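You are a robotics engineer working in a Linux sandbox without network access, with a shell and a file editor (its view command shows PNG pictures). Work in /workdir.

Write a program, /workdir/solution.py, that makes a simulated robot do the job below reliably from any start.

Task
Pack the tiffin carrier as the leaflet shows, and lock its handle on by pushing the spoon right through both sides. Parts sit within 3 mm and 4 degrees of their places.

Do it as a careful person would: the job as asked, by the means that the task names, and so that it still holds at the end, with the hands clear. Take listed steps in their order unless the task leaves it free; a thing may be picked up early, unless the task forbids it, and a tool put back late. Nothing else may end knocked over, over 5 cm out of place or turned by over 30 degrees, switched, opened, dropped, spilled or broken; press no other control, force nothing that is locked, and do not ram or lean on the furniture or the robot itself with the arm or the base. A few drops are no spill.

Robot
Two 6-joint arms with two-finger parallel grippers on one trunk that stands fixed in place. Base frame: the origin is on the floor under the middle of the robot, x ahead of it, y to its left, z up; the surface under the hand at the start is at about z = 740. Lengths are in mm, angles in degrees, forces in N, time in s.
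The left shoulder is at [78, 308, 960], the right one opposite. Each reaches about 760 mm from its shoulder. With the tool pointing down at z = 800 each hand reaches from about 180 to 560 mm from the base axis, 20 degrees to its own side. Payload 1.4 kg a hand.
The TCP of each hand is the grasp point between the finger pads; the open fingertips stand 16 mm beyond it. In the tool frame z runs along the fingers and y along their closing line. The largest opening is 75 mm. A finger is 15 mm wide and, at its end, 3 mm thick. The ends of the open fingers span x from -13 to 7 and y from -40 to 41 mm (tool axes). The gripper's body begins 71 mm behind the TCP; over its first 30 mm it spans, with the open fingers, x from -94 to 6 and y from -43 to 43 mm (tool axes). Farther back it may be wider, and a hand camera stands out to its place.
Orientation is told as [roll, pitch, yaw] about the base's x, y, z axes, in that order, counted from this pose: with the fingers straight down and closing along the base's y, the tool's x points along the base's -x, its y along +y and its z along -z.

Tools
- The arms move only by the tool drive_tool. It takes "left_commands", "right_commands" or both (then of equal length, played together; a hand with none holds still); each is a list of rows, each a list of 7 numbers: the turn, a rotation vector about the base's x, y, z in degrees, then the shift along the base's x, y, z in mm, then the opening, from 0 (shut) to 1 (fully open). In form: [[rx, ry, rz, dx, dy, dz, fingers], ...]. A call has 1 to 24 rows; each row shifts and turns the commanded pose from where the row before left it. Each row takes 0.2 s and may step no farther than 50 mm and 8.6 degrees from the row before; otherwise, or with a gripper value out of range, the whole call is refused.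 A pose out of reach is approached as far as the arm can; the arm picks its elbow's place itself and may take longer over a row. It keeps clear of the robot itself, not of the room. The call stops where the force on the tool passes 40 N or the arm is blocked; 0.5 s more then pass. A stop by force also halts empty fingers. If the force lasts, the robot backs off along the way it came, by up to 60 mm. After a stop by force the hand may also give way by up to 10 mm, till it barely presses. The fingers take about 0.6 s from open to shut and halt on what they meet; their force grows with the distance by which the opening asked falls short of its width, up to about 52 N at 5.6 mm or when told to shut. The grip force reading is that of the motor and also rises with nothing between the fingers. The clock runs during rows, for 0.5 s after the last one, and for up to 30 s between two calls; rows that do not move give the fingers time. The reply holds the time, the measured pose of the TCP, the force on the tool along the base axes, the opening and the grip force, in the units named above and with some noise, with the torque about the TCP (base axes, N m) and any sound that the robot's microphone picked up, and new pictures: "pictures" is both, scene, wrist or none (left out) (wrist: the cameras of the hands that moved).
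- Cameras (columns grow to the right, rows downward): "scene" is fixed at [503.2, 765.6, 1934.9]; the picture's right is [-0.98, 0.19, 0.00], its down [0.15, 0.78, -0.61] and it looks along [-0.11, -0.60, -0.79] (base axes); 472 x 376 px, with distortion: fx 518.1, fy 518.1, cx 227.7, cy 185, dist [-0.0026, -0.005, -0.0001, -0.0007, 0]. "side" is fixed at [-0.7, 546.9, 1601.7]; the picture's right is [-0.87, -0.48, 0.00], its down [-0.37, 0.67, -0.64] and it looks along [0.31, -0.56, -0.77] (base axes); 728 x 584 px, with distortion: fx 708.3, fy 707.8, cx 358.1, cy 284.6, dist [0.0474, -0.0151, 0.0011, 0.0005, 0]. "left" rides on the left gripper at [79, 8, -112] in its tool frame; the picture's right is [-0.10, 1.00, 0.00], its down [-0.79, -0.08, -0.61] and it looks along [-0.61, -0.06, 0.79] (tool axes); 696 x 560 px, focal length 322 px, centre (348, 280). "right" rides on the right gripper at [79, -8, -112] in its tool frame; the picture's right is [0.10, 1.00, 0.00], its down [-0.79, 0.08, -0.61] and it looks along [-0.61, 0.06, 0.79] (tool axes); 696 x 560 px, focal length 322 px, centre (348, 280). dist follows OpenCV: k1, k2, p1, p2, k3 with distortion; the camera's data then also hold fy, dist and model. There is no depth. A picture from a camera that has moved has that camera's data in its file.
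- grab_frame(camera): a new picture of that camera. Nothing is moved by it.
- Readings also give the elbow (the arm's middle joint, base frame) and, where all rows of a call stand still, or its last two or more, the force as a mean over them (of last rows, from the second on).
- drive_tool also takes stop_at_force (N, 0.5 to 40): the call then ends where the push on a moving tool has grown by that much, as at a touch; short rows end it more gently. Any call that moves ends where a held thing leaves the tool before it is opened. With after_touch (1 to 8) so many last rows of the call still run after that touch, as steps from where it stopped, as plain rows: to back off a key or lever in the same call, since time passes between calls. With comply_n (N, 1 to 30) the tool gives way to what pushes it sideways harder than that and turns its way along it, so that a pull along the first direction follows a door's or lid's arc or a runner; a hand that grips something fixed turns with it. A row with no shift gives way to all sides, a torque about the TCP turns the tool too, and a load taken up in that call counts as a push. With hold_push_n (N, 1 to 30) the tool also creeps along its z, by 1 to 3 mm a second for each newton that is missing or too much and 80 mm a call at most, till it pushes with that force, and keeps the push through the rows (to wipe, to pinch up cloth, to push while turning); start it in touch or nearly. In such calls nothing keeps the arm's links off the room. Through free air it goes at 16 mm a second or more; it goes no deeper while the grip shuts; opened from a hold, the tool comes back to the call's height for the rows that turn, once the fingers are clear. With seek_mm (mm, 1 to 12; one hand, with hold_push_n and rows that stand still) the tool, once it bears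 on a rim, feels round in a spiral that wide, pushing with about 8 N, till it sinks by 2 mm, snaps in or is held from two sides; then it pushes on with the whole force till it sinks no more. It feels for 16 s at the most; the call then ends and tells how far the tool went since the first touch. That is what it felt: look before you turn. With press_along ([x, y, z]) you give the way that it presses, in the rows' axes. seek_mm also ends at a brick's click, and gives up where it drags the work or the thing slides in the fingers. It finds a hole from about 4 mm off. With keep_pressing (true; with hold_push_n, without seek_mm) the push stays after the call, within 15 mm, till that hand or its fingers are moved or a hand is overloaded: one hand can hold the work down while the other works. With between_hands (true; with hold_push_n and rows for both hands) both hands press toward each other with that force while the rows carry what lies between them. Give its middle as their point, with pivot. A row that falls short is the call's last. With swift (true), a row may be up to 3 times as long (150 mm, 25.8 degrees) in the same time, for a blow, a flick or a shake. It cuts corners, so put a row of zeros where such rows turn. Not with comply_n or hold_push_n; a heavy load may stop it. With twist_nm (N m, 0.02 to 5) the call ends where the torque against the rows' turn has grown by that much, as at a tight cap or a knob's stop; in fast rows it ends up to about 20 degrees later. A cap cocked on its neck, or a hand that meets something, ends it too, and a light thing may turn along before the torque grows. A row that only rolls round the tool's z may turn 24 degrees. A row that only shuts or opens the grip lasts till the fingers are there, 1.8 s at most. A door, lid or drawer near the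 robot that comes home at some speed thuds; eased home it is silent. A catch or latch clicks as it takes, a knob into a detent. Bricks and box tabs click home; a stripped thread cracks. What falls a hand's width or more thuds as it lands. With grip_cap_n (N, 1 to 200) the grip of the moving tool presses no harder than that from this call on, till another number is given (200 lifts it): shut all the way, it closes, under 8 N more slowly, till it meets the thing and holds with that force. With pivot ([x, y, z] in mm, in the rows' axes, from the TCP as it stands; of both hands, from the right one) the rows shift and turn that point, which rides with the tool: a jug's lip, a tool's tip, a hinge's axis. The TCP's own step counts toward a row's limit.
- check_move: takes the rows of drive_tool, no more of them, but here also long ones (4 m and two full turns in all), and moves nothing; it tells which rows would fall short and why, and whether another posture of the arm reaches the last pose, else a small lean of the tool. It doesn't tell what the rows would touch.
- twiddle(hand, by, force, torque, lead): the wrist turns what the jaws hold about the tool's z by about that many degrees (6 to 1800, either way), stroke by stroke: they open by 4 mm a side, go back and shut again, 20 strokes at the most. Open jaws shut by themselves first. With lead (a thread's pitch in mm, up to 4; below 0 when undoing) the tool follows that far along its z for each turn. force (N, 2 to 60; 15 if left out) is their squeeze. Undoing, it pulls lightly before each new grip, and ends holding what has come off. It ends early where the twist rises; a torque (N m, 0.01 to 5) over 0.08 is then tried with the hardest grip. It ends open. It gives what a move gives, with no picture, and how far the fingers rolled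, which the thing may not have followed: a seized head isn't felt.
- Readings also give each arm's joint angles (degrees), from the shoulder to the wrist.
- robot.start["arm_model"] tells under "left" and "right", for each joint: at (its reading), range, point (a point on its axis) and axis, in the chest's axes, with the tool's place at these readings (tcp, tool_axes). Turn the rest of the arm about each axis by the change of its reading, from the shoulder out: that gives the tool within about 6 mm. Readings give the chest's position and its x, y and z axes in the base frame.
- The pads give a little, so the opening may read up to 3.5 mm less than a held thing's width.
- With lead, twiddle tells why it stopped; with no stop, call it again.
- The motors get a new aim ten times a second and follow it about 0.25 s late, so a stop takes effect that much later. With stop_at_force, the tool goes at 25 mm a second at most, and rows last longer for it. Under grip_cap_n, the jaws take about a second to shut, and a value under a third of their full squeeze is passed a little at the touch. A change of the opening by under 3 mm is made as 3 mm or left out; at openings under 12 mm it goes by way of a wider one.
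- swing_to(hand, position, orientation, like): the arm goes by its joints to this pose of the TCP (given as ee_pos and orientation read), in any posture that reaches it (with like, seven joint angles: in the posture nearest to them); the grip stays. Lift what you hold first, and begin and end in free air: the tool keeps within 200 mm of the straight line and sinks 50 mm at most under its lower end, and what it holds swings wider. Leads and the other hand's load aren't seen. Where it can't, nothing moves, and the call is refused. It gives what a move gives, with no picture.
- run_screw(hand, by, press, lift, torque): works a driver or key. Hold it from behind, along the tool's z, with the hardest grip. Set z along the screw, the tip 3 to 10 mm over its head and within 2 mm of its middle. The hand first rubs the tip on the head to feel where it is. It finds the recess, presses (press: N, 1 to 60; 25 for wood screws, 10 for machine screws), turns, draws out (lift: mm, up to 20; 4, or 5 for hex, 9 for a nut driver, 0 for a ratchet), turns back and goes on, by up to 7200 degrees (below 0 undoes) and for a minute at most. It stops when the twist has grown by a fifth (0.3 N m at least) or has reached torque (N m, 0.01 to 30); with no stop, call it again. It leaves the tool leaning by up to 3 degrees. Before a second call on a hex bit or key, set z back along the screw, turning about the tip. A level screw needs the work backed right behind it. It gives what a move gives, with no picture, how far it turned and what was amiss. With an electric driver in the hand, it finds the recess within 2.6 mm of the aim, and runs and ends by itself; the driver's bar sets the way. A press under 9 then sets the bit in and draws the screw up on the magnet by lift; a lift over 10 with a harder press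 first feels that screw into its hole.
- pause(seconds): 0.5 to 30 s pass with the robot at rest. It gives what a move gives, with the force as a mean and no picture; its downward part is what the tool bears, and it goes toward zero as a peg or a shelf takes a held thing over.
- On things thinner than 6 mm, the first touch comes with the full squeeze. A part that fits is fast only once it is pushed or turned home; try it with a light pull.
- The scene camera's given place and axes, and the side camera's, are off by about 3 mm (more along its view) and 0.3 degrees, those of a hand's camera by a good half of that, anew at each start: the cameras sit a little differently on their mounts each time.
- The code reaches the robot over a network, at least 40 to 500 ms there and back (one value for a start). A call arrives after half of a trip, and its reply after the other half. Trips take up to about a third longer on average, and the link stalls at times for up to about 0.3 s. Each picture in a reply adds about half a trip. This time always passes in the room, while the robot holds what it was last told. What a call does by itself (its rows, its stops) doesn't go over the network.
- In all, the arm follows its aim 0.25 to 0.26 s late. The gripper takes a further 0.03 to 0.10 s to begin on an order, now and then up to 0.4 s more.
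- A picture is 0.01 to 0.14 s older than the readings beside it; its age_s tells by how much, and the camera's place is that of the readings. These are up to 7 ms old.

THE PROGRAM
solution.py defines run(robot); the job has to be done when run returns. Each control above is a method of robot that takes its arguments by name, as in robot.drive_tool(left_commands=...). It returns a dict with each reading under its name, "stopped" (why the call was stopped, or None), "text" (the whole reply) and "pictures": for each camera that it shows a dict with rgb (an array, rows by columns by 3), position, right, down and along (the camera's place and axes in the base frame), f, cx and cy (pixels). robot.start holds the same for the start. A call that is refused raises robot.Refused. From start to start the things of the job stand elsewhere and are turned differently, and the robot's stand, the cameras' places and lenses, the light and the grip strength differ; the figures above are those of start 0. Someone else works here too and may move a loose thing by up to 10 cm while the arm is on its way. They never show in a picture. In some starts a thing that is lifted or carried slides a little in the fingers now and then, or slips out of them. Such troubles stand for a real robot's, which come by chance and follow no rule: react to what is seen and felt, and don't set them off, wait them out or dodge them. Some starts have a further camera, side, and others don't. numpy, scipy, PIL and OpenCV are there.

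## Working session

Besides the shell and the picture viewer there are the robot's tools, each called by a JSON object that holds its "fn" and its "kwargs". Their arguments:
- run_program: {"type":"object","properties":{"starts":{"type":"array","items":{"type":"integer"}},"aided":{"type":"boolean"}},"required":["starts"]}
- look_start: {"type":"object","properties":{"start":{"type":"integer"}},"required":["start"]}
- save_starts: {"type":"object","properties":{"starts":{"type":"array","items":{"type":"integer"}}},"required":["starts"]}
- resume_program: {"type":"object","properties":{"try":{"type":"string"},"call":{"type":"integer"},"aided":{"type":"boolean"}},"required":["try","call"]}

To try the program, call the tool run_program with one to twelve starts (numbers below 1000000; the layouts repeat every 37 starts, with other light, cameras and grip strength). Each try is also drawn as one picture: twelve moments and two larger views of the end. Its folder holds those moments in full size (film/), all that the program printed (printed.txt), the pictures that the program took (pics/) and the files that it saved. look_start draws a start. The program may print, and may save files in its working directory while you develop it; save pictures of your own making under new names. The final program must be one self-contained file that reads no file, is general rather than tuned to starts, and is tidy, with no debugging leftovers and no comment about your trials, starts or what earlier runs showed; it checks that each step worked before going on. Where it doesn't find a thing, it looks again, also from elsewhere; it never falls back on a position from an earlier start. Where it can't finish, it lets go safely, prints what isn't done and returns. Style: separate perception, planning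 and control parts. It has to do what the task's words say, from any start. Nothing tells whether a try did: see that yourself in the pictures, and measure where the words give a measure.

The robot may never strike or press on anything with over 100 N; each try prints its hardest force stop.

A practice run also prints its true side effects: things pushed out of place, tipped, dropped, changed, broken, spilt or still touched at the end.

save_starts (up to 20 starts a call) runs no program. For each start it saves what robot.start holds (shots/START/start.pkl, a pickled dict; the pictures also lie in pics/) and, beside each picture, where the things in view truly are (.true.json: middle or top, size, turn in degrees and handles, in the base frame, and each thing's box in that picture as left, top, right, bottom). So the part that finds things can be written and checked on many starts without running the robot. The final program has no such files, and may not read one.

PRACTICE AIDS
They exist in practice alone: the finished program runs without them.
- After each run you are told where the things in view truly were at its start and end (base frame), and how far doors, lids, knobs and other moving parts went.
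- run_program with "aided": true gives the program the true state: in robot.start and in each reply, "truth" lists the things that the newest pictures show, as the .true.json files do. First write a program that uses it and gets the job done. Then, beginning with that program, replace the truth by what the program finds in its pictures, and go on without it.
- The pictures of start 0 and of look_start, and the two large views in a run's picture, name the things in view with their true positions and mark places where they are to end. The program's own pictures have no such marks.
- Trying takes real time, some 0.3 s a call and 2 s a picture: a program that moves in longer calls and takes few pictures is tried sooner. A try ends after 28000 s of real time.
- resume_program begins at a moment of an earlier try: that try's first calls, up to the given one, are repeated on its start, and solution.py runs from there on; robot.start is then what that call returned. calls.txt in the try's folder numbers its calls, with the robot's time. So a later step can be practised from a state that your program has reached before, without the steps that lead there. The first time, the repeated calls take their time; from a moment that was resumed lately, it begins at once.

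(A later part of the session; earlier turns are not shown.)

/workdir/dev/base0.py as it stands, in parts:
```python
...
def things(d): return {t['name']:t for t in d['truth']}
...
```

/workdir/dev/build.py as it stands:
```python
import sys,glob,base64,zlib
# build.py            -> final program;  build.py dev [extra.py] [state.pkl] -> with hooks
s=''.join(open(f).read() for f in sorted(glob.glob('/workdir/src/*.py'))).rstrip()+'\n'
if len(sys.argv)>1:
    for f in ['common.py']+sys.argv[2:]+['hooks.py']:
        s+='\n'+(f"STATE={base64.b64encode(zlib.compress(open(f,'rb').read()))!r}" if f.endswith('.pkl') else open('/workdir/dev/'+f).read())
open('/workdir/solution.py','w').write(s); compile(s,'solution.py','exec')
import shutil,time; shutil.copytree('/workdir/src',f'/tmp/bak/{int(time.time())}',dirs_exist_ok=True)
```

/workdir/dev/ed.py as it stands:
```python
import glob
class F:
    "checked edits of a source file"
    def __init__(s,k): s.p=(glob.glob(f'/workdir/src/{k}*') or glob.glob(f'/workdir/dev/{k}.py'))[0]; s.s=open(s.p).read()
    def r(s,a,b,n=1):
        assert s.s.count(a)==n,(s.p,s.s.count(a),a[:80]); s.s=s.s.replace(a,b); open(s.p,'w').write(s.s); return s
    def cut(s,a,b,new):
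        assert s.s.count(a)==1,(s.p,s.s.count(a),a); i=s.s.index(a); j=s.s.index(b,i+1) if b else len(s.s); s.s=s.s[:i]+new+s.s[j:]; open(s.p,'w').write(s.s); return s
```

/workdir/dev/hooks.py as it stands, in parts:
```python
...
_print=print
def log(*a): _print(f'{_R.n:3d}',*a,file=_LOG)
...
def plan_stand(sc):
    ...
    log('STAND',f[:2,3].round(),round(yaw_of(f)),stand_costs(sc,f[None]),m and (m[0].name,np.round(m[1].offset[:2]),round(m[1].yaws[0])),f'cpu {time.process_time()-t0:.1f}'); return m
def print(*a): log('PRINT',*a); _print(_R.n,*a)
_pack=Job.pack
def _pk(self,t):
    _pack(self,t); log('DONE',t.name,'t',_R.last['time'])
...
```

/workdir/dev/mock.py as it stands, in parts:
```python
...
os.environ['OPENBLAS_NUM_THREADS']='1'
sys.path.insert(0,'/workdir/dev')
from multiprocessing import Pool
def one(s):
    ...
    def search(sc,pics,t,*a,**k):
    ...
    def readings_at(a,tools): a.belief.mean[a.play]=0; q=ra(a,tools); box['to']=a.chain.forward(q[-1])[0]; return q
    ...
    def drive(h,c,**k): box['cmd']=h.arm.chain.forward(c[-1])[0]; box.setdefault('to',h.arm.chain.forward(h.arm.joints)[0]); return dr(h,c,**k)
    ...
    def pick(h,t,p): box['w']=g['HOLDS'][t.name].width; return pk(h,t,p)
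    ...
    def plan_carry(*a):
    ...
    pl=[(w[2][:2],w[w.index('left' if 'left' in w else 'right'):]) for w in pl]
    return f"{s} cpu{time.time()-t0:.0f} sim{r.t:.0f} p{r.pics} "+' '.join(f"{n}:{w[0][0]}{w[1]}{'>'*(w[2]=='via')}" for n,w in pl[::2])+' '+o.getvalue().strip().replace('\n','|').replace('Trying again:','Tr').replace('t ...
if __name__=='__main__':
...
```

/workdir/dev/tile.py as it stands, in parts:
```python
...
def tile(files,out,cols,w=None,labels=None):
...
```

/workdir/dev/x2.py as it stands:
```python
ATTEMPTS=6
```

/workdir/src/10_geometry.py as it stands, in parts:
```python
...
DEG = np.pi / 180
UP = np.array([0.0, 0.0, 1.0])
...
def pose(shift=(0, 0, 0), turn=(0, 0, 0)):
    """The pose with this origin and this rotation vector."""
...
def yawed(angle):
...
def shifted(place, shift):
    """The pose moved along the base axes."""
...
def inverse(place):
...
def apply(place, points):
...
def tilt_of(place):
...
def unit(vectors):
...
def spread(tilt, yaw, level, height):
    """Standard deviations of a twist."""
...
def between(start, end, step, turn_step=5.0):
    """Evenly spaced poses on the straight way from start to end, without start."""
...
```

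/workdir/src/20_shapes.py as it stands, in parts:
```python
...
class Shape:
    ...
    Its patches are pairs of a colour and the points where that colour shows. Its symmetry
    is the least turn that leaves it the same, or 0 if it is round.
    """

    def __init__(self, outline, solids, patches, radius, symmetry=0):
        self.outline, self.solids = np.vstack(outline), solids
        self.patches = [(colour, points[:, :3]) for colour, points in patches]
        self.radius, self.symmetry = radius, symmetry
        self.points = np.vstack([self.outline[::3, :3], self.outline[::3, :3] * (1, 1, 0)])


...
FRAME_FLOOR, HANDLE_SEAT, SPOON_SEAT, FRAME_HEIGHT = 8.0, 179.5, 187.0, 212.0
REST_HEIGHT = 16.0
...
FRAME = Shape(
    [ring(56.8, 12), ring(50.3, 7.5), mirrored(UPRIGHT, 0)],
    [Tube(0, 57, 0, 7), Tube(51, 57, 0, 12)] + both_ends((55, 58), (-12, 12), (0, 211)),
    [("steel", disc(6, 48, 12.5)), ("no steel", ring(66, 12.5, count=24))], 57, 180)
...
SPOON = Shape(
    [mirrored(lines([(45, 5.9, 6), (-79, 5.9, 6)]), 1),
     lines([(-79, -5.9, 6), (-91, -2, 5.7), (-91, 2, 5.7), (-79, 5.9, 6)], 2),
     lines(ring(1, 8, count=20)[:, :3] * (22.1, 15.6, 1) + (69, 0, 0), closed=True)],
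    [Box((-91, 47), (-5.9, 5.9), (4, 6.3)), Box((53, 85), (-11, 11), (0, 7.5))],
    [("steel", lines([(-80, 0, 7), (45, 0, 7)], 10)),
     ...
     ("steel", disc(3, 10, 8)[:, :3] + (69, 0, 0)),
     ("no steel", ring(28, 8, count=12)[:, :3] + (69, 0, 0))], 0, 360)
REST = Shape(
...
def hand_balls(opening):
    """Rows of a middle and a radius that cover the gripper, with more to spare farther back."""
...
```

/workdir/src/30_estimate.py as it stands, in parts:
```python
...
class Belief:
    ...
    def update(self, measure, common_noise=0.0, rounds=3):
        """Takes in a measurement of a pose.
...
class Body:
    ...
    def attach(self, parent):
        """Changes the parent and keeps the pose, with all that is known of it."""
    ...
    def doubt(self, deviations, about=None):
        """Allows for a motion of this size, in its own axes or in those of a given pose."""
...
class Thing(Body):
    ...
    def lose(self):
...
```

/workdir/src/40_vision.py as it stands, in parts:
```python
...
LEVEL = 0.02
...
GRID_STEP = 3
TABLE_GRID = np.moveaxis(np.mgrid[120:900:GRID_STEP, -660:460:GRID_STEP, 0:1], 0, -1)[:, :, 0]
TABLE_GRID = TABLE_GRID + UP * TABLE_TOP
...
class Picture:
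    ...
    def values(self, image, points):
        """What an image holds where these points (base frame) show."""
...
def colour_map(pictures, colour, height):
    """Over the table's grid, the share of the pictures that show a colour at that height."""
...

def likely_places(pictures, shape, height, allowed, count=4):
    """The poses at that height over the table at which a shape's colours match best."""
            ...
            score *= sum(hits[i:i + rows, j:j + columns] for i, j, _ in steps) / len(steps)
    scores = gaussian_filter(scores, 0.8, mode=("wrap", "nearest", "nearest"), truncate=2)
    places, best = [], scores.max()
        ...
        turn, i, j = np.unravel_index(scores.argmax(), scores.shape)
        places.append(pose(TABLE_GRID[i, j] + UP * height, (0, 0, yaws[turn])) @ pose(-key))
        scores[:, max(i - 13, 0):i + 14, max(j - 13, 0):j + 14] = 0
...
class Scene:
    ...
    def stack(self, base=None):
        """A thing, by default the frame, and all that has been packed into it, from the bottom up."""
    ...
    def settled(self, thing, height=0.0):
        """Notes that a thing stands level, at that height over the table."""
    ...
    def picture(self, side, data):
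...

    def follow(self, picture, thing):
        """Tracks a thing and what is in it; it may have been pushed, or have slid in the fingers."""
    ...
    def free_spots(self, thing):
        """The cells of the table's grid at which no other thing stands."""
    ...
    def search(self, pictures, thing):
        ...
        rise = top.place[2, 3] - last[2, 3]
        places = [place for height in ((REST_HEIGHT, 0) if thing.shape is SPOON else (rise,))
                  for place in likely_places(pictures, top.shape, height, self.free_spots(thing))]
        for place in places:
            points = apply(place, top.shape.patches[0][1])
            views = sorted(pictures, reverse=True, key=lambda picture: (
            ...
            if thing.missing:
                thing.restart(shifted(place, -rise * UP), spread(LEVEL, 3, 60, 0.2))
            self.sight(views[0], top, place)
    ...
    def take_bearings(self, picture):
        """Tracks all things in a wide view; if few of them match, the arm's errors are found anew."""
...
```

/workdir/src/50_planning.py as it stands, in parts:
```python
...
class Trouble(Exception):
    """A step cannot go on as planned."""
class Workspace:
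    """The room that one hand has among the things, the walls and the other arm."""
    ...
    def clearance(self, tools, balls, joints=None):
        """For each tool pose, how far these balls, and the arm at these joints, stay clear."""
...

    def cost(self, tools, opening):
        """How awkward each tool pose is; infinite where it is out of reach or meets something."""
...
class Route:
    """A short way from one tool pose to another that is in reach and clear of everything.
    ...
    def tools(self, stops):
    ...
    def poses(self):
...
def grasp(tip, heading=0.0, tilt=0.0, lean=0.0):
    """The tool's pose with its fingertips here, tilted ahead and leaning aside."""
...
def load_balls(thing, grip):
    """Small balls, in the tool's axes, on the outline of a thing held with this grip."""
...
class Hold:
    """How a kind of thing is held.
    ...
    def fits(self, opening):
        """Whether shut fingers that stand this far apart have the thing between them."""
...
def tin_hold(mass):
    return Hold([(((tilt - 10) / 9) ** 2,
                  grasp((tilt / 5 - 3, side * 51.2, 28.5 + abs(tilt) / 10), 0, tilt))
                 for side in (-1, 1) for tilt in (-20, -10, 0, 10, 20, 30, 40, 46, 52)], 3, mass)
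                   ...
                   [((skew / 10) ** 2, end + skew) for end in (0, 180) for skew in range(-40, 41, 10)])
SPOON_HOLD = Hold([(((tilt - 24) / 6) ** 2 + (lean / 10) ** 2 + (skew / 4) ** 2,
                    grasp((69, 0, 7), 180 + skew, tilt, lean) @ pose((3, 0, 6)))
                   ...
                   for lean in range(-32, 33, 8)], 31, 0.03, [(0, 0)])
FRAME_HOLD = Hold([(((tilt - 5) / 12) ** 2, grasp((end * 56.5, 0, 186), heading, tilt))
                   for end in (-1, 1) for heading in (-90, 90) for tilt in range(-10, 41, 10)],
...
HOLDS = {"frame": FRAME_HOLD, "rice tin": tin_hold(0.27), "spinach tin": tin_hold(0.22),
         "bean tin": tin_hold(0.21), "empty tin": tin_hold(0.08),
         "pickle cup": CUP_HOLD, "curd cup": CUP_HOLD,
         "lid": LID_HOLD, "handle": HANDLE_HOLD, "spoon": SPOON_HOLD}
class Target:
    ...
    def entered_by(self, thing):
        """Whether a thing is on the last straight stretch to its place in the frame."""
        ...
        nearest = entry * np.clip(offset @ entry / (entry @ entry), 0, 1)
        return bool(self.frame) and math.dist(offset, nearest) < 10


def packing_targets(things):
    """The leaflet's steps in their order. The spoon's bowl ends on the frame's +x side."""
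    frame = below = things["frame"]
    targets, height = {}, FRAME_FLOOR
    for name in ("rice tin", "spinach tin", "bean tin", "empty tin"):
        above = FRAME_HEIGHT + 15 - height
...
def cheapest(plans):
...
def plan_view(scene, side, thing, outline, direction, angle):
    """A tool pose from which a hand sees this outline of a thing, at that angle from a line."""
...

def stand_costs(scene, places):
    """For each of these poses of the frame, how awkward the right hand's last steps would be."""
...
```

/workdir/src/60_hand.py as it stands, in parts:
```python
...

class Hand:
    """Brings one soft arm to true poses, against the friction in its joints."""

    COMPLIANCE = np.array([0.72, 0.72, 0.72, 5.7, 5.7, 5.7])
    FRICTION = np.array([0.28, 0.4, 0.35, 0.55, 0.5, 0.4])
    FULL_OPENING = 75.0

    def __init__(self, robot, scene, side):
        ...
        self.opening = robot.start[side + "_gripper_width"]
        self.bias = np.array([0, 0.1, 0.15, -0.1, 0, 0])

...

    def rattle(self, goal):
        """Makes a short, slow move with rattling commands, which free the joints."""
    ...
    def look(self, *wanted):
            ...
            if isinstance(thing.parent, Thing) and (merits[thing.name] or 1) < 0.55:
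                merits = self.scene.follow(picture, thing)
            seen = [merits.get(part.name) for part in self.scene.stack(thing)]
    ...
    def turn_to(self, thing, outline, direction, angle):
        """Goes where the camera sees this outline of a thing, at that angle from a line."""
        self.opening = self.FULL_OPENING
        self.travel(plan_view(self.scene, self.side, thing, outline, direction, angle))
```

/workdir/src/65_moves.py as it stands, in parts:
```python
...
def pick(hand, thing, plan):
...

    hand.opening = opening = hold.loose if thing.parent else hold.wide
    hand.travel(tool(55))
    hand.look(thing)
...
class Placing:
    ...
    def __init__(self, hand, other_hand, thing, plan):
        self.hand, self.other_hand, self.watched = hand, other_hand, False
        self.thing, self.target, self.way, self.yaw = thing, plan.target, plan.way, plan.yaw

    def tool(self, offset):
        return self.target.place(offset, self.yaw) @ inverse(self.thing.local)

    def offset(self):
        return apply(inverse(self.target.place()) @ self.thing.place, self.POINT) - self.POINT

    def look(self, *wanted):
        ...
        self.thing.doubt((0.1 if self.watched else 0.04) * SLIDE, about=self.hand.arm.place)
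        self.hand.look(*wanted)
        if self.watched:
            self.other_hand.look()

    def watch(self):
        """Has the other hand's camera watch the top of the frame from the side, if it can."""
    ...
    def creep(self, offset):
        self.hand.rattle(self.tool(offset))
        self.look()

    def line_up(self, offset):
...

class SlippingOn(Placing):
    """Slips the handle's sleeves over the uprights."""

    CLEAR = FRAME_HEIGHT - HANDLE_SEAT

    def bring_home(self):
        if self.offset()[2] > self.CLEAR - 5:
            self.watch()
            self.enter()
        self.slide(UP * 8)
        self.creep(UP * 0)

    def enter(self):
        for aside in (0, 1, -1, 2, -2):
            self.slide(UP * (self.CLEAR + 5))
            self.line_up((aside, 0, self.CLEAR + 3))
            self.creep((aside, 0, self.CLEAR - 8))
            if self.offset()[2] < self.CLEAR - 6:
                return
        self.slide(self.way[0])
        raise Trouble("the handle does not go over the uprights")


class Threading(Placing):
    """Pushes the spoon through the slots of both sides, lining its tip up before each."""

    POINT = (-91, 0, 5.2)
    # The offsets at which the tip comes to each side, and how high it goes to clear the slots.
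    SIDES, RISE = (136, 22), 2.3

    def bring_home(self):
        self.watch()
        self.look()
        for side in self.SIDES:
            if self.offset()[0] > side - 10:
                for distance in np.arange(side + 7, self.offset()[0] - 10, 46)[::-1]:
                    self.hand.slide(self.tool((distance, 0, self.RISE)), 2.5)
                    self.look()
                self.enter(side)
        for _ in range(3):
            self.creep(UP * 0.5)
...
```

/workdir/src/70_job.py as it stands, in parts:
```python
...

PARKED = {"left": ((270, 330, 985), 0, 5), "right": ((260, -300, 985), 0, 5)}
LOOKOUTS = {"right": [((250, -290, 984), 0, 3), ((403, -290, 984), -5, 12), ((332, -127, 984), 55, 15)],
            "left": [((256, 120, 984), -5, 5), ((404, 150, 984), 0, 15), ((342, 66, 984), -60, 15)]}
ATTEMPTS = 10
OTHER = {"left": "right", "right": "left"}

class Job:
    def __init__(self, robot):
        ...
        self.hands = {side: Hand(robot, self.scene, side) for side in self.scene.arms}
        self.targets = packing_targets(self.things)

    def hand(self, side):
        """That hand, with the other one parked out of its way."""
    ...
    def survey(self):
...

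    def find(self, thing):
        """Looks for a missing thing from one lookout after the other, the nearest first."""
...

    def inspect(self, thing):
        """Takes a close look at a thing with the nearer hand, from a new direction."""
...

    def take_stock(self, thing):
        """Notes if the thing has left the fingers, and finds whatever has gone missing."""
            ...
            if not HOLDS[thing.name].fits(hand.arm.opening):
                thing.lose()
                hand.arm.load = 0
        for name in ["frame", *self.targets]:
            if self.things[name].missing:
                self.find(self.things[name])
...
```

```bash
cd /workdir/dev && cat > /tmp/e.py <<'E'
import sys; sys.path.insert(0,'/workdir/dev')
from ed import F
F('20').r('''    is the least turn that leaves it the same, or 0 if it is round.
    """

    def __init__(self, outline, solids, patches, radius, symmetry=0):''','''    is the least turn that leaves it the same, or 0 if it is round. Its lies are the pairs of
    a height and a pitch at which it may be found on the table.
    """

    def __init__(self, outline, solids, patches, radius, symmetry=0, lies=((0, 0),)):''').r('''        self.radius, self.symmetry = radius, symmetry
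''','''        self.radius, self.symmetry = radius, symmetry
        self.lies = [pose(UP * height, (0, pitch, 0)) for height, pitch in lies]
''').r("+ (69, 0, 0))], 0, 360)","+ (69, 0, 0))], 0, 360,\n    [(REST_HEIGHT, 0), (-1.5, -1.4), (10, 8), (21, 18), (9, -8)])")
f=F('40')
f.cut('def likely_places','    scores = gaussian','''def likely_places(pictures, shape, lie, allowed, count):
    """The poses over the table at which the colours of a shape that lies like this match best."""
    lie = shifted(lie, apply(lie, shape.patches[0][1]).mean(axis=0) * [-1, -1, 0])
    yaws = range(0, shape.symmetry, 4) if shape.symmetry and shape is not FRAME else [0]
    scores = np.tile(allowed.astype(np.float32), (len(yaws), 1, 1))
    _, rows, columns = scores.shape
    for colour, points in shape.patches:
        heights = np.rint(apply(lie, points)[:, 2])
        hits = {height: np.pad(colour_map(pictures, colour, height), 80) for height in set(heights)}
        for score, yaw in zip(scores, yaws):
            steps = np.rint(apply(yawed(yaw) @ lie, points) / GRID_STEP).astype(int) + 80
            score *= sum(hits[height][i:i + rows, j:j + columns]
                         for (i, j, _), height in zip(steps, heights)) / len(steps)
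''').r("pose(TABLE_GRID[i, j] + UP * height, (0, 0, yaws[turn])) @ pose(-key))","pose(TABLE_GRID[i, j], UP * yaws[turn]) @ lie)")
f.cut("        places = [place for height in","        for place in places:\n",'''        lies, free = top.shape.lies, self.free_spots(thing)
        sway, count = (2.5, 2) if lies[1:] else (LEVEL, 4)
        places = [place for lie in lies
                  for place in likely_places(pictures, top.shape, shifted(lie, UP * rise), free, count)]
''').r("spread(LEVEL, 3, 60, 0.2)","spread(sway, 3, 60, sway + 0.2)")
f=F('50')
f.cut("SPOON_HOLD =","FRAME_HOLD =",'''SPOON_HOLD = Hold([(((tilt - 24) / 8) ** 2 + (lean / 4) ** 2 + (skew / 5) ** 2,
                    grasp((69, 0, 7 - abs(lean) / 8), 180 + skew, tilt, lean) @ pose((3, 0, 6)))
                   for skew in (-35, -20, -10, -5, 0, 5, 10, 20, 35) for tilt in (8, 16, 24, 32, 40)
                   for lean in (-16, -11, -6, 0, 6, 11, 16)], 31, 0.03, [(0, 0)])
''').r("side * 51.2, 28.5","side * 50.8, 28.5").r('''        return bool(self.frame) and math.dist(offset, nearest) < 10
''','''        return bool(self.frame) and math.dist(offset, nearest) < 10

    def way_out(self, thing):
        """The shift (base axes) that takes a thing that has entered back out into free air."""
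        entry = self.place(self.ways[0][-1])[:3, 3]
        outward = unit(entry - self.place()[:3, 3])
        return outward * max((entry - thing.place[:3, 3]) @ outward, 0)
''').r('''    def cost(self, tools, opening):''','''    def frees_fingers(self, tool, *openings):
        """Whether the fingers can go from one opening to the other with the tool at this pose."""
        balls = np.vstack([hand_balls(round(opening)) for opening in np.linspace(*openings, 12)])
        return self.clearance(tool[None], balls)[0] > 3

    def cost(self, tools, opening):''')
f=F('60')
f.cut("    def follow(self","    def rattle(",'''    def trace(self, tools):
        """Moves through true poses, each joint's command leading by what its friction takes."""
        path = self.arm.readings_at(np.array(tools))
        ways = np.tanh(np.diff(path, axis=0, prepend=[self.arm.joints]) / 0.03)
        commands = [joints - self.sag(joints) + way * self.friction(joints)
                    for joints, way in zip(path, ways)]
        self.drive(commands + commands[-1:])

    def follow(self, tools):
        """Moves through true poses, and a little way back if something holds the hand up."""
        way = [self.arm.place, *tools]
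        self.trace(tools)
        if self.miss(tools[-1]) > 20:
            misses = [self.miss(tool) for tool in way]
            way_back = way[np.argmin(misses)::-1]
            self.trace([tool for tool in way_back if self.miss(tool) < min(misses) + 60])
            raise Trouble(f"something is in the way of the {self.side} hand")

    def slide(self, goal, step=12.0):
        self.follow(between(self.arm.place, goal, step, 3.0))

    def travel(self, goal, opening=None):
        """Moves along a clear route; an opening that is given is set where there is room for it."""
        space = Workspace(self.scene, self.side)
        if opening not in (None, self.opening):
            if not space.frees_fingers(self.arm.place, self.arm.opening, opening):
                roomy = space.frees_fingers(goal, self.arm.opening, opening)
                self.travel(goal if roomy else grasp(*PARKED[self.side]))
            self.set_fingers(opening)
        balls = [load_balls(thing, inverse(thing.place) @ self.arm.place)
                 for thing in self.scene.things.values() if thing.holder == self.side]
        balls.append(hand_balls(round(self.arm.opening)))
        self.bias = 0.7 * self.bias + 0.3 * self.USUAL_BIAS
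        self.follow(Route(space, self.arm.place, goal, np.vstack(balls)).poses())

    def visit(self, tip, heading, tilt):
        """Travels to a place above the table; a thing in the hand stays level."""
        goal = grasp(tip, heading, tilt)
        if self.arm.load:
            across = self.arm.place[:3, 1]
            goal[:3, :3] = (yawed(heading + np.arctan2(*across[:2]) / DEG) @ self.arm.place)[:3, :3]
        self.travel(goal, None if self.arm.load else self.FULL_OPENING)

''').r("np.array([0, 0.1, 0.15, -0.1, 0, 0])","self.USUAL_BIAS").r("    FULL_OPENING = 75.0","    USUAL_BIAS = np.array([0, 0.1, 0.15, -0.1, 0, 0])\n    FULL_OPENING = 75.0")
f.r('''

class Hand:''','''
PARKED = {"left": ((270, 330, 985), 0, 5), "right": ((260, -300, 985), 0, 5)}


class Hand:''').r('''                    thing.lose()
                    self.scene.search([picture], thing)
                raise Trouble(f"the {thing.name} is not where it was")
''','''                    thing.lose()
                raise Trouble(f"the {thing.name} is not where it was")
        return merits
''').r("merits = self.scene.follow(picture, thing)","merits.update(self.scene.follow(picture, thing))").r('''        self.opening = self.FULL_OPENING
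        self.travel(plan_view(self.scene, self.side, thing, outline, direction, angle))''','''        self.travel(plan_view(self.scene, self.side, thing, outline, direction, angle), self.FULL_OPENING)''')
f=F('65')
f.r('''    hand.opening = opening = hold.loose if thing.parent else hold.wide
    hand.travel(tool(55))''','''    opening = hold.loose if thing.parent else hold.wide
    hand.travel(tool(55), opening)''')
f.r('''plan.way, plan.yaw

    def tool(self, offset):
        return self.target.place(offset, self.yaw) @ inverse(self.thing.local)
''','''plan.way, plan.yaw
        self.slant = 0

    def tool(self, offset):
        place = self.target.place(offset) @ pose(turn=(0, self.slant, 0)) @ yawed(self.yaw)
        return place @ inverse(self.thing.local)
''').r('''        self.hand.look(*wanted)
        if self.watched:
            self.other_hand.look()
''','''        if self.watched:
            self.other_hand.look()
        return self.hand.look(*wanted)
''').r('''        self.hand.rattle(self.tool(offset))
        self.look()
''','''        self.hand.rattle(self.tool(offset))
        return self.look()
''')
f.cut("class SlippingOn",None,'''class SlippingOn(Placing):
    """Hooks one of the handle's sleeves over its upright, draws it close, and lowers the other."""

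    CLEAR = FRAME_HEIGHT - HANDLE_SEAT

    def bring_home(self):
        if self.offset()[2] > self.CLEAR - 5:
            self.watch()
            self.enter()
        self.slide(UP * 8)
        self.creep(UP * 0)

    def enter(self):
        for draw in (1.5, 2.5, 0.5):
            self.slant = 3.5
            self.slide((2, 0, self.CLEAR + 9))
            self.line_up((2, 0, self.CLEAR + 7))
            self.hand.rattle(self.tool((2, 0, self.CLEAR)))
            self.creep((-draw, 0, self.CLEAR - 0.5))
            self.slant = 0
            self.creep((-draw, 0, self.CLEAR - 10))
            if self.offset()[2] < self.CLEAR - 7:
                return
        raise Trouble("the handle does not go over the uprights")


class Threading(Placing):
    """Pushes the spoon through the slots of both sides, lining its tip up before each."""

    POINT = (-91, 0, 5.2)
    # The offsets at which the tip comes to each side, and how high it goes to clear the slots.
    SIDES, RISE = (136, 22), 2.3

    def bring_home(self):
        self.watch()
        self.look()
        for side in self.SIDES:
            if self.offset()[0] > side - 10:
                for distance in np.arange(side + 7, self.offset()[0] - 10, 19)[::-1]:
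                    if not self.push((distance, 0, self.RISE)):
                        raise Trouble("the spoon sticks in the slot")
                self.enter(side)
        for _ in range(3):
            self.creep(UP * 0.5)
            if abs(self.offset()[0]) < 0.8:
                break

    def push(self, offset):
        """Creeps on; tells whether the spoon got there and left the carrier standing as it was."""
        stand = self.target.place()[:2, 3]
        merits = self.creep(offset)
        return (self.offset()[0] < offset[0] + 4 and (merits["handle"] or 1) > 0.4
                and math.dist(stand, self.target.place()[:2, 3]) < 3)

    def enter(self, side):
        for aside, rise in ((0, 0), (0, -1.5), (0, 1.5), (1, 0), (-1, 0)):
            self.line_up((side + 3, aside, self.RISE + rise))
            before = self.hand.arm.place
            if self.push((side - 13, aside, self.RISE + rise)):
                return
            self.hand.rattle(before)
            self.look(self.target.frame)
        raise Trouble("the spoon does not go into the slot")
''')
f=F('70')
f.r('''PARKED = {"left": ((270, 330, 985), 0, 5), "right": ((260, -300, 985), 0, 5)}\n''','')
f.cut("    def find(","    def inspect(",'''    def find(self, things):
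        """Looks for these missing things from the lookouts, the nearer hand's first."""
        pictures, last = [], things[0].place[:3, 3]
        for side in sorted(LOOKOUTS, key=lambda side: math.dist(PARKED[side][0], last)):
            for lookout in LOOKOUTS[side]:
                if any(thing.missing for thing in things):
                    with contextlib.suppress(Trouble):
                        self.hand(side).visit(*lookout)
                        pictures.append(self.hands[side].picture())
                        self.scene.take_bearings(pictures[-1])
            for thing in things:
                if thing.missing and pictures:
                    self.scene.search(pictures, thing)

''').cut("    def take_stock(",None,'''    def check_grip(self, thing):
        """Draws a held thing back out of the frame, or notes that it has left the fingers."""
        hand, target = self.hands[thing.holder], self.targets.get(thing.name)
        entered = target and target.entered_by(thing)
        if HOLDS[thing.name].fits(hand.arm.opening):
            if entered:
                hand.slide(shifted(hand.arm.place, target.way_out(thing)), 3)
            return
        hand.arm.load = 0
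        if entered:
            thing.attach(self.frame)
            thing.local[2, 3] = target.offset[2]
            thing.doubt(spread(3, 3, 3, 2))
        else:
            thing.lose()

    def take_stock(self, thing):
        """Makes sure where the thing and the frame are, and finds whatever has gone missing."""
        if thing.holder:
            self.check_grip(thing)
        missing = [other for other in map(self.things.get, HOLDS) if other.missing]
        if missing:
            self.find(missing)
        for needed in (self.frame, thing):
            if needed.missing:
                raise Trouble(f"the {needed.name} is nowhere to be seen")

    def carry(self, thing, target):
        """Brings a thing to its target, or a stage nearer."""
        if not thing.holder:
            plan = plan_carry(self.scene, thing, target)
            pick(self.hand(plan.side), thing, plan)
        self.put(thing, plan_carry(self.scene, thing, target))

    def put(self, thing, plan):
        kinds = {"handle": SlippingOn, "spoon": Threading} if plan.target.frame else {}
        kinds.get(thing.name, Placing)(self.hand(plan.side), self.hands[OTHER[plan.side]], thing, plan).run()
        if not plan.target.frame and thing.shape is not SPOON and tilt_of(thing.place) < 5:
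            self.scene.settled(thing)

    def set_aside(self, thing):
        self.put(thing, plan_aside(self.scene, thing))

    def arrange(self):
        """Stands the frame where the right hand can do the last steps, making room if need be."""
        move = None
        for _ in range(ATTEMPTS):
            with retrying():
                self.take_stock(move[0] if move else self.frame)
                if not (move and move[0].holder):
                    move = plan_stand(self.scene)
                if not move:
                    return
                self.carry(*move)

    def pack(self, thing):
        """Puts a thing in its place. If that fails twice with one grip, it is gripped anew."""
        retries = 0
        for tolerance in np.linspace(1.6, 2.6, ATTEMPTS):
            with retrying():
                self.take_stock(thing)
                if thing.parent is self.frame and self.sits(thing, tolerance):
                    return
                retries = retries + 1 if thing.holder else 0
                if retries > 1:
                    self.set_aside(thing)
                self.carry(thing, self.targets[thing.name])
        raise Trouble(f"the {thing.name} would not go into its place")

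    def work(self):
        self.survey()
        for name in self.targets:
            if len(self.scene.stack()) < 3:
                self.arrange()
            self.pack(self.things[name])
            self.to_do.remove(name)

    def clear_away(self):
        """Sets down whatever is still held, and takes both hands out of the way."""
        for thing in 3 * list(self.things.values()):
            with contextlib.suppress(Trouble):
                if thing.holder:
                    self.check_grip(thing)
                if thing.holder:
                    self.set_aside(thing)
        for hand in self.hands.values():
            with contextlib.suppress(Trouble):
                hand.visit(*PARKED[hand.side])


@contextlib.contextmanager
def retrying():
    try:
        yield
    except Trouble as trouble:
        print(f"Trying again: {trouble}.")


def run(robot):
    job = Job(robot)
    try:
        job.work()
        print("The carrier is packed and its handle is locked on.")
    except Trouble as trouble:
        print(f"Stopped: {trouble}. Not done: {', '.join(job.to_do)}.")
    job.clear_away()
''').r('''        self.targets = packing_targets(self.things)
''','''        self.targets = packing_targets(self.things)
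        self.to_do = list(self.targets)
''')
F('50').r('''def stand_costs(''','''def plan_aside(scene, thing):
    """The best way to set a held thing down on the table."""
    spots = table_spots(scene, thing, scene.things["frame"].place[:2, 3])
    plan = cheapest(direct_carry(scene, thing, spot) for spot in spots)
    if plan.cost == np.inf:
        raise Trouble(f"there is no room to set the {thing.name} down")
    return plan


def stand_costs(''')
F('hooks').r("def print(*a): log('PRINT',*a); _print(_R.n,*a)","""def print(*a):
    log('PRINT',*a)
    if not a[0].startswith('Trying'): _print(a[0][:60])""")
E
python3 /tmp/e.py && cd .. && python3 dev/build.py dev x2.py && sed -i "s#o.getvalue().strip().replace#('|'.join(l[10:] for l in L if 'PRINT' in l and 'is packed' not in l)+o.getvalue().replace('The carrier is packed and its handle is locked on.','')).strip().replace#" dev/mock.py && timeout 560 python3 dev/mock.py | sed -E 's/sim[0-9]+ p[0-9]+ //'
```

```text
0 cpu42 fr:r23 ri:l36 sp:r28 be:l29 em:r19 pi:r69> pi:r33 cu:r36 li:r23 ha:l41> ha:r21 sp:r29 
1 cpu41 fr:r23 ri:l38 sp:r25 be:l29 em:r21 pi:r69> pi:r33 cu:r34 li:r25 ha:l44> ha:r23 sp:r23 
2 cpu43 fr:r22 ri:r35 sp:r28 be:l31 em:r19 pi:r72> pi:r32 cu:r30 li:r22 ha:l41> ha:r21 sp:r28 
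3 cpu35 fr:r19 ri:r37 sp:r29 be:r25 em:r20 pi:r30 cu:r49 li:r23 ha:l49> ha:r22 sp:r24 
4 cpu19 fr:l19 ri:r42 sp:r30 be:l25 em:r19 pi:l33 cu:r56> cu:r30 li:r23 ha:r30 sp:r31 
5 cpu16 li:r25 fr:l28 ri:l29 sp:r26 be:l24 em:r21 pi:r36 cu:r43 li:r28 ha:l26 sp:r42 
6 cpu13 fr:r24 ri:l36 sp:r28 be:l30 em:r19 pi:r34 cu:r36 li:r22 ha:r30 sp:r31 
7 cpu20 ri:r33 sp:r27 be:r27 em:r20 pi:r73> pi:r31 cu:r34 li:r27 ha:l31 sp:r25 
8 cpu19 fr:r20 ri:r33 sp:r28 be:r29 em:r18 pi:r78> pi:r34 cu:r33 li:r22 ha:r27 sp:r31 
9 cpu14 fr:l19 ri:r39 sp:r27 be:l25 em:r23 pi:l31 cu:r36 li:r23 ha:l35 sp:r26 
10 cpu54 li:l23 fr:l22 ri:l30 sp:l29 be:l21 em:r22 pi:r62> pi:l30 cu:r37 li:l25 ha:l32 sp:r52 
11 cpu12 ri:r36 sp:r27 be:r34 em:r20 pi:r35 cu:r36 li:r23 ha:r26 sp:r30 
12 cpu41 fr:r19 ri:r43 sp:r29 be:l25 em:r21 pi:r34 cu:r38 li:r23 ha:l40> ha:r20 sp:r27 
13 cpu41 fr:r23 ri:l41 sp:r30 be:l24 em:r20 pi:r35 cu:r50> cu:r28 li:r25 ha:l44> ha:r22 sp:r25 
14 cpu40 sp:r14 fr:r25 ri:r37 sp:r25 be:r33 em:r19 pi:r31 cu:r35 li:r23 ha:l43> ha:r21 sp:r41 
15 cpu56 fr:r24 ri:r36 sp:r27 be:r29 em:r19 pi:r33 cu:r35 li:r22 ha:l43> ha:r22 sp:r59 
16 cpu41 fr:r21 ri:r35 sp:r28 be:l32 em:r19 pi:r71> pi:r35 cu:r33 li:r23 ha:l42> ha:r21 sp:r27 
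17 cpu20 fr:r17 ri:r37 sp:r29 be:r28 em:r17 pi:r69> pi:r33 cu:r30 li:r22 ha:r21 sp:r25 
18 cpu14 fr:l18 ri:r41 sp:r29 be:l22 em:r20 pi:r37 cu:r40 li:r23 ha:l37 sp:r26 
19 cpu36 pi:r19 fr:l25 ri:l37 sp:r28 be:l31 em:r20 pi:r37 cu:r33 li:r24 ha:l69> ha:r23 sp:r48 
20 cpu11 fr:r18 ri:r33 sp:r27 be:r26 em:r22 pi:r30 cu:r30 li:r23 ha:r28 sp:r27 
21 cpu13 fr:r20 ri:l35 sp:r27 be:l31 em:r20 pi:r62> pi:r32 cu:r32 li:r23 ha:r38 sp:r27 
22 cpu29 fr:r24 ri:r35 sp:r28 be:r34 em:r19 pi:r73> pi:r34 cu:r32 li:r22 ha:r34 sp:r43 
23 cpu32 cu:r21 fr:r25 ri:r35 sp:r31 be:l27 em:r20 pi:r36 cu:r27 li:r24 ha:r45 sp:r43 
24 cpu14 fr:r25 ri:r38 sp:r27 be:r32 em:r23 pi:r68> pi:r32 cu:r26 li:r22 ha:r35 sp:r41 
25 cpu26 fr:r19 ri:r32 sp:r26 be:r25 em:r19 pi:r33 cu:r30 li:r33 ha:l50> ha:r21 sp:r29 
26 cpu15 fr:r20 ri:r36 sp:r29 be:r25 em:r18 pi:r68> pi:r31 cu:r32 li:r22 ha:r30 sp:r28 
27 cpu12 fr:r18 ri:r35 sp:r29 be:r25 em:r19 pi:r37 cu:r39 li:r34 ha:r30 sp:r28 
28 cpu31 fr:r26 ri:r38 sp:r28 be:r33 em:r19 pi:r36 cu:r32 li:r23 ha:l42> ha:r24 sp:r40 
29 cpu33 fr:r19 ri:l34 sp:r27 be:l28 em:r18 pi:r72> pi:r32 cu:r31 li:r31 ha:l43> ha:r21 sp:r24 
30 cpu11 ri:r39 sp:r28 be:r25 em:r24 pi:r43 cu:r30 li:r22 ha:l35 sp:r29 
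31 cpu27 fr:r20 ri:r33 sp:r27 be:r23 em:r19 pi:r71> pi:r32 cu:r33 li:r23 ha:l64> ha:r20 sp:r32 
32 cpu32 fr:r18 ri:r38 sp:r28 be:r22 em:r20 pi:r39 cu:r27 li:r23 ha:l40> ha:r22 sp:r26 
33 cpu14 fr:r22 ri:r34 sp:r30 be:l59 em:r22 pi:r75> pi:r35 cu:r28 li:r24 ha:r30 sp:r29 
34 cpu15 fr:r22 ri:l37 sp:r27 be:l23 em:r23 pi:r37 cu:r61> cu:r32 li:l23 ha:l28 sp:r28 
35 cpu25 fr:l21 ri:l34 sp:r27 be:l27 em:r21 pi:r39 cu:r32 li:r23 ha:l45> ha:r22 sp:r33 
36 cpu9 ri:l40 sp:r32 be:l28 em:r19 pi:r38 cu:r32 li:r26 ha:l39 sp:r28 
```

{"fn": "run_program", "kwargs": {"starts": [45,47,51,52,56,58,59,68], "aided": true}}

```text
start 45: the program ran to its end; ended at 802 s after 394 calls; force stops 0; side effects: none; picture: runs/020_start45/film.png
truly, at the start (base frame, mm): tiffin frame middle [462.0, -107.0, 846.0], turned -82.0 degrees; rice tin middle [338.0, 81.0, 762.0], turned -27.0 degrees; spinach tin middle [303.0, -326.0, 762.0], turned 82.0 degrees; bean tin middle [533.0, 37.0, 762.0], turned 100.0 degrees; empty tin middle [470.0, -263.0, 762.0], turned -14.0 degrees; curd cup middle [334.0, -436.0, 753.0], turned 87.0 degrees; pickle cup middle [583.0, -456.0, 753.0], turned -33.0 degrees; tiffin lid middle [320.0, -62.0, 753.0], turned -179.0 degrees; tiffin handle middle [507.0, 167.0, 774.0], turned 43.0 degrees; locking spoon middle [584.0, -189.0, 760.0], turned -91.0 degrees; spoon rest middle [584.0, -176.0, 750.0], turned -91.0 degrees
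truly, at the end (base frame, mm): tiffin frame middle [431.0, -135.0, 846.0], turned -135.0 degrees; rice tin middle [432.0, -135.0, 770.0], turned -2.0 degrees; spinach tin middle [431.0, -135.0, 809.0], turned 173.0 degrees; bean tin middle [431.0, -135.0, 848.0], turned 68.0 degrees; empty tin middle [431.0, -134.0, 887.0], turned 36.0 degrees; curd cup middle [449.0, -118.0, 885.0], turned -146.0 degrees; pickle cup middle [411.0, -150.0, 885.0], turned 14.0 degrees; tiffin lid middle [431.0, -133.0, 917.0], turned 158.0 degrees; tiffin handle middle [507.0, 167.0, 774.0], turned 43.0 degrees; locking spoon middle [584.0, -189.0, 760.0], turned -91.0 degrees; spoon rest middle [584.0, -176.0, 750.0], turned -91.0 degrees
Stopped: the lid would not go into its place. Not done: lid,

start 47: the program ran to its end; ended at 1310 s after 593 calls; force stops 0; side effects: none; picture: runs/020_start47/film.png
truly, at the start (base frame, mm): tiffin frame middle [464.0, 2.0, 846.0], turned -87.0 degrees; rice tin middle [341.0, 243.0, 762.0], turned -90.0 degrees; spinach tin middle [276.0, -65.0, 762.0], turned 8.0 degrees; bean tin middle [485.0, 152.0, 762.0], turned -91.0 degrees; empty tin middle [394.0, -212.0, 762.0], turned 79.0 degrees; curd cup middle [279.0, -240.0, 753.0], turned 126.0 degrees; pickle cup middle [419.0, -318.0, 753.0], turned -75.0 degrees; tiffin lid middle [301.0, 97.0, 753.0], turned 87.0 degrees; tiffin handle middle [593.0, 230.0, 774.0], turned 101.0 degrees; locking spoon middle [562.0, -182.0, 760.0], turned -97.0 degrees; spoon rest middle [563.0, -170.0, 750.0], turned -97.0 degrees; tiffin leaflet middle [714.0, -87.0, 873.0], turned -89.0 degrees
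truly, at the end (base frame, mm): tiffin frame middle [420.0, -60.0, 846.0], turned -125.0 degrees; rice tin middle [420.0, -60.0, 770.0], turned 123.0 degrees; spinach tin middle [419.0, -59.0, 809.0], turned 114.0 degrees; bean tin middle [419.0, -59.0, 848.0], turned -162.0 degrees; empty tin middle [420.0, -59.0, 887.0], turned 61.0 degrees; pickle cup middle [405.0, -79.0, 885.0], turned -19.0 degrees; tiffin lid middle [419.0, -58.0, 917.0], turned 52.0 degrees; tiffin handle middle [420.0, -60.0, 954.0], turned -125.0 degrees; locking spoon middle [410.0, -76.0, 931.0], turned -126.0 degrees; spoon rest middle [563.0, -170.0, 750.0], turned -97.0 degrees
The carrier is packed and its handle is locked on.

start 51: the program ran to its end; ended at 1070 s after 495 calls; force stops 0; side effects: none; picture: runs/020_start51/film.png
truly, at the start (base frame, mm): tiffin frame middle [502.0, -61.0, 846.0], turned -99.0 degrees; rice tin middle [393.0, 194.0, 762.0], turned -80.0 degrees; spinach tin middle [350.0, -113.0, 762.0], turned -75.0 degrees; bean tin middle [530.0, 111.0, 762.0], turned -90.0 degrees; empty tin middle [519.0, -229.0, 762.0], turned 17.0 degrees; curd cup middle [452.0, -407.0, 753.0], turned -172.0 degrees; pickle cup middle [368.0, -269.0, 753.0], turned -47.0 degrees; tiffin lid middle [352.0, 52.0, 753.0], turned 175.0 degrees; tiffin handle middle [570.0, 223.0, 774.0], turned -11.0 degrees; locking spoon middle [620.0, -177.0, 760.0], turned -90.0 degrees; spoon rest middle [620.0, -165.0, 750.0], turned -90.0 degrees
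truly, at the end (base frame, mm): tiffin frame middle [412.0, -88.0, 846.0], turned -126.0 degrees; rice tin middle [412.0, -88.0, 770.0], turned 156.0 degrees; spinach tin middle [412.0, -88.0, 809.0], turned -42.0 degrees; bean tin middle [413.0, -88.0, 848.0], turned -135.0 degrees; empty tin middle [414.0, -87.0, 887.0], turned 38.0 degrees; tiffin lid middle [414.0, -87.0, 917.0], turned 161.0 degrees; tiffin handle middle [413.0, -87.0, 954.0], turned 54.0 degrees; locking spoon middle [402.0, -103.0, 931.0], turned -127.0 degrees
The carrier is packed and its handle is locked on.

start 52: the program ran to its end; ended at 1212 s after 553 calls; force stops 0; side effects: none; picture: runs/020_start52/film.png
truly, at the start (base frame, mm): tiffin frame middle [514.0, -91.0, 846.0], turned -91.0 degrees; rice tin middle [377.0, 125.0, 762.0], turned 39.0 degrees; spinach tin middle [375.0, -238.0, 762.0], turned 68.0 degrees; bean tin middle [535.0, 40.0, 762.0], turned -90.0 degrees; empty tin middle [523.0, -245.0, 762.0], turned -90.0 degrees; curd cup middle [391.0, -450.0, 753.0], turned 132.0 degrees; pickle cup middle [355.0, -359.0, 753.0], turned -82.0 degrees; tiffin lid middle [363.0, -39.0, 753.0], turned 29.0 degrees; tiffin handle middle [591.0, 155.0, 774.0], turned 175.0 degrees; locking spoon middle [620.0, -286.0, 760.0], turned -87.0 degrees; spoon rest middle [619.0, -274.0, 750.0], turned -87.0 degrees
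truly, at the end (base frame, mm): tiffin frame middle [462.0, -129.0, 846.0], turned -130.0 degrees; rice tin middle [462.0, -128.0, 770.0], turned -6.0 degrees; spinach tin middle [462.0, -128.0, 809.0], turned 38.0 degrees; bean tin middle [461.0, -127.0, 848.0], turned -113.0 degrees; empty tin middle [462.0, -127.0, 887.0], turned -41.0 degrees; curd cup middle [476.0, -110.0, 885.0], turned -103.0 degrees; pickle cup middle [447.0, -147.0, 885.0], turned -32.0 degrees; tiffin lid middle [462.0, -128.0, 917.0], turned 8.0 degrees; tiffin handle middle [461.0, -129.0, 954.0], turned -130.0 degrees; locking spoon middle [451.0, -141.0, 931.0], turned -131.0 degrees; spoon rest middle [619.0, -274.0, 750.0], turned -87.0 degrees
The carrier is packed and its handle is locked on.

start 56: the program ran to its end; ended at 1251 s after 569 calls; force stops 0; side effects: none; picture: runs/020_start56/film.png
truly, at the start (base frame, mm): tiffin frame middle [502.0, -17.0, 846.0], turned -99.0 degrees; rice tin middle [367.0, 237.0, 762.0], turned -73.0 degrees; spinach tin middle [346.0, -198.0, 762.0], turned 3.0 degrees; bean tin middle [546.0, 149.0, 762.0], turned -75.0 degrees; empty tin middle [503.0, -205.0, 762.0], turned -142.0 degrees; curd cup middle [410.0, -329.0, 753.0], turned 32.0 degrees; pickle cup middle [383.0, -35.0, 753.0], turned -176.0 degrees; tiffin lid middle [344.0, 83.0, 753.0], turned -90.0 degrees; tiffin handle middle [647.0, 241.0, 774.0], turned 89.0 degrees; locking spoon middle [639.0, -145.0, 760.0], turned -93.0 degrees; spoon rest middle [640.0, -132.0, 750.0], turned -93.0 degrees
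truly, at the end (base frame, mm): tiffin frame middle [426.0, -61.0, 846.0], turned -124.0 degrees; rice tin middle [427.0, -62.0, 770.0], turned 144.0 degrees; spinach tin middle [427.0, -62.0, 809.0], turned -22.0 degrees; bean tin middle [427.0, -62.0, 848.0], turned -144.0 degrees; empty tin middle [426.0, -62.0, 887.0], turned -172.0 degrees; curd cup middle [440.0, -43.0, 885.0], turned 148.0 degrees; pickle cup middle [413.0, -81.0, 885.0], turned 110.0 degrees; tiffin lid middle [426.0, -62.0, 917.0], turned -105.0 degrees; tiffin handle middle [427.0, -61.0, 954.0], turned -124.0 degrees; locking spoon middle [418.0, -76.0, 931.0], turned -124.0 degrees
The carrier is packed and its handle is locked on.

start 58: the program ran to its end; ended at 1044 s after 475 calls; force stops 0; side effects: none; picture: runs/020_start58/film.png
truly, at the start (base frame, mm): tiffin frame middle [438.0, -68.0, 846.0], turned -85.0 degrees; rice tin middle [343.0, 180.0, 762.0], turned -118.0 degrees; spinach tin middle [299.0, -205.0, 762.0], turned 179.0 degrees; bean tin middle [520.0, 89.0, 762.0], turned 105.0 degrees; empty tin middle [443.0, -308.0, 762.0], turned 15.0 degrees; curd cup middle [317.0, -305.0, 753.0], turned -2.0 degrees; pickle cup middle [266.0, -379.0, 753.0], turned 92.0 degrees; tiffin lid middle [277.0, -15.0, 753.0], turned 50.0 degrees; tiffin handle middle [536.0, 217.0, 774.0], turned 19.0 degrees; locking spoon middle [556.0, -127.0, 760.0], turned -90.0 degrees; spoon rest middle [556.0, -114.0, 750.0], turned -90.0 degrees
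truly, at the end (base frame, mm): tiffin frame middle [439.0, -64.0, 846.0], turned -125.0 degrees; rice tin middle [439.0, -63.0, 770.0], turned -166.0 degrees; spinach tin middle [438.0, -63.0, 809.0], turned 175.0 degrees; bean tin middle [439.0, -63.0, 848.0], turned 89.0 degrees; empty tin middle [439.0, -63.0, 887.0], turned 75.0 degrees; pickle cup middle [424.0, -83.0, 885.0], turned -123.0 degrees; tiffin lid middle [439.0, -63.0, 917.0], turned 6.0 degrees; tiffin handle middle [440.0, -63.0, 954.0], turned 55.0 degrees; locking spoon middle [430.0, -77.0, 931.0], turned -126.0 degrees; spoon rest middle [556.0, -114.0, 750.0], turned -90.0 degrees
The carrier is packed and its handle is locked on.

start 59: the program ran to its end; ended at 1170 s after 490 calls; force stops 0; side effects: none; picture: runs/020_start59/film.png
truly, at the start (base frame, mm): tiffin frame middle [510.0, -121.0, 846.0], turned -104.0 degrees; rice tin middle [358.0, 117.0, 762.0], turned 119.0 degrees; spinach tin middle [361.0, -214.0, 762.0], turned -178.0 degrees; bean tin middle [582.0, 33.0, 762.0], turned -79.0 degrees; empty tin middle [517.0, -270.0, 762.0], turned -100.0 degrees; curd cup middle [632.0, -387.0, 753.0], turned -27.0 degrees; pickle cup middle [484.0, -450.0, 753.0], turned -132.0 degrees; tiffin lid middle [343.0, -34.0, 753.0], turned -2.0 degrees; tiffin handle middle [512.0, 161.0, 774.0], turned -6.0 degrees; locking spoon middle [620.0, -213.0, 760.0], turned -89.0 degrees; spoon rest middle [620.0, -201.0, 750.0], turned -89.0 degrees
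truly, at the end (base frame, mm): tiffin frame middle [463.0, -133.0, 846.0], turned -136.0 degrees; rice tin middle [463.0, -132.0, 770.0], turned 61.0 degrees; spinach tin middle [464.0, -133.0, 809.0], turned 140.0 degrees; bean tin middle [464.0, -132.0, 848.0], turned -104.0 degrees; empty tin middle [464.0, -132.0, 887.0], turned -52.0 degrees; curd cup middle [479.0, -117.0, 885.0], turned 24.0 degrees; pickle cup middle [445.0, -149.0, 885.0], turned -86.0 degrees; tiffin lid middle [464.0, -132.0, 917.0], turned -30.0 degrees; tiffin handle middle [464.0, -132.0, 954.0], turned 44.0 degrees; locking spoon middle [450.0, -144.0, 931.0], turned -137.0 degrees
The carrier is packed and its handle is locked on.

start 68: the program ran to its end; ended at 1038 s after 492 calls; force stops 0; side effects: none; picture: runs/020_start68/film.png
truly, at the start (base frame, mm): tiffin frame middle [460.0, -123.0, 846.0], turned -73.0 degrees; rice tin middle [292.0, 62.0, 762.0], turned -78.0 degrees; spinach tin middle [317.0, -285.0, 762.0], turned -107.0 degrees; bean tin middle [455.0, 40.0, 762.0], turned 102.0 degrees; empty tin middle [474.0, -331.0, 762.0], turned -93.0 degrees; curd cup middle [326.0, -447.0, 753.0], turned 30.0 degrees; pickle cup middle [466.0, -474.0, 753.0], turned 162.0 degrees; tiffin lid middle [312.0, -130.0, 753.0], turned -88.0 degrees; tiffin handle middle [718.0, 96.0, 774.0], turned 134.0 degrees; locking spoon middle [572.0, -249.0, 760.0], turned -87.0 degrees; spoon rest middle [571.0, -237.0, 750.0], turned -87.0 degrees
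truly, at the end (base frame, mm): tiffin frame middle [460.0, -122.0, 846.0], turned -131.0 degrees; rice tin middle [461.0, -123.0, 770.0], turned -91.0 degrees; spinach tin middle [461.0, -122.0, 809.0], turned 17.0 degrees; bean tin middle [461.0, -122.0, 848.0], turned 74.0 degrees; empty tin middle [461.0, -122.0, 887.0], turned -43.0 degrees; curd cup middle [476.0, -105.0, 885.0], turned 178.0 degrees; pickle cup middle [445.0, -141.0, 885.0], turned -170.0 degrees; tiffin lid middle [462.0, -122.0, 917.0], turned -150.0 degrees; tiffin handle middle [461.0, -122.0, 954.0], turned -131.0 degrees; locking spoon middle [450.0, -135.0, 931.0], turned -130.0 degrees; spoon rest middle [571.0, -237.0, 750.0], turned -87.0 degrees
The carrier is packed and its handle is locked on.
```

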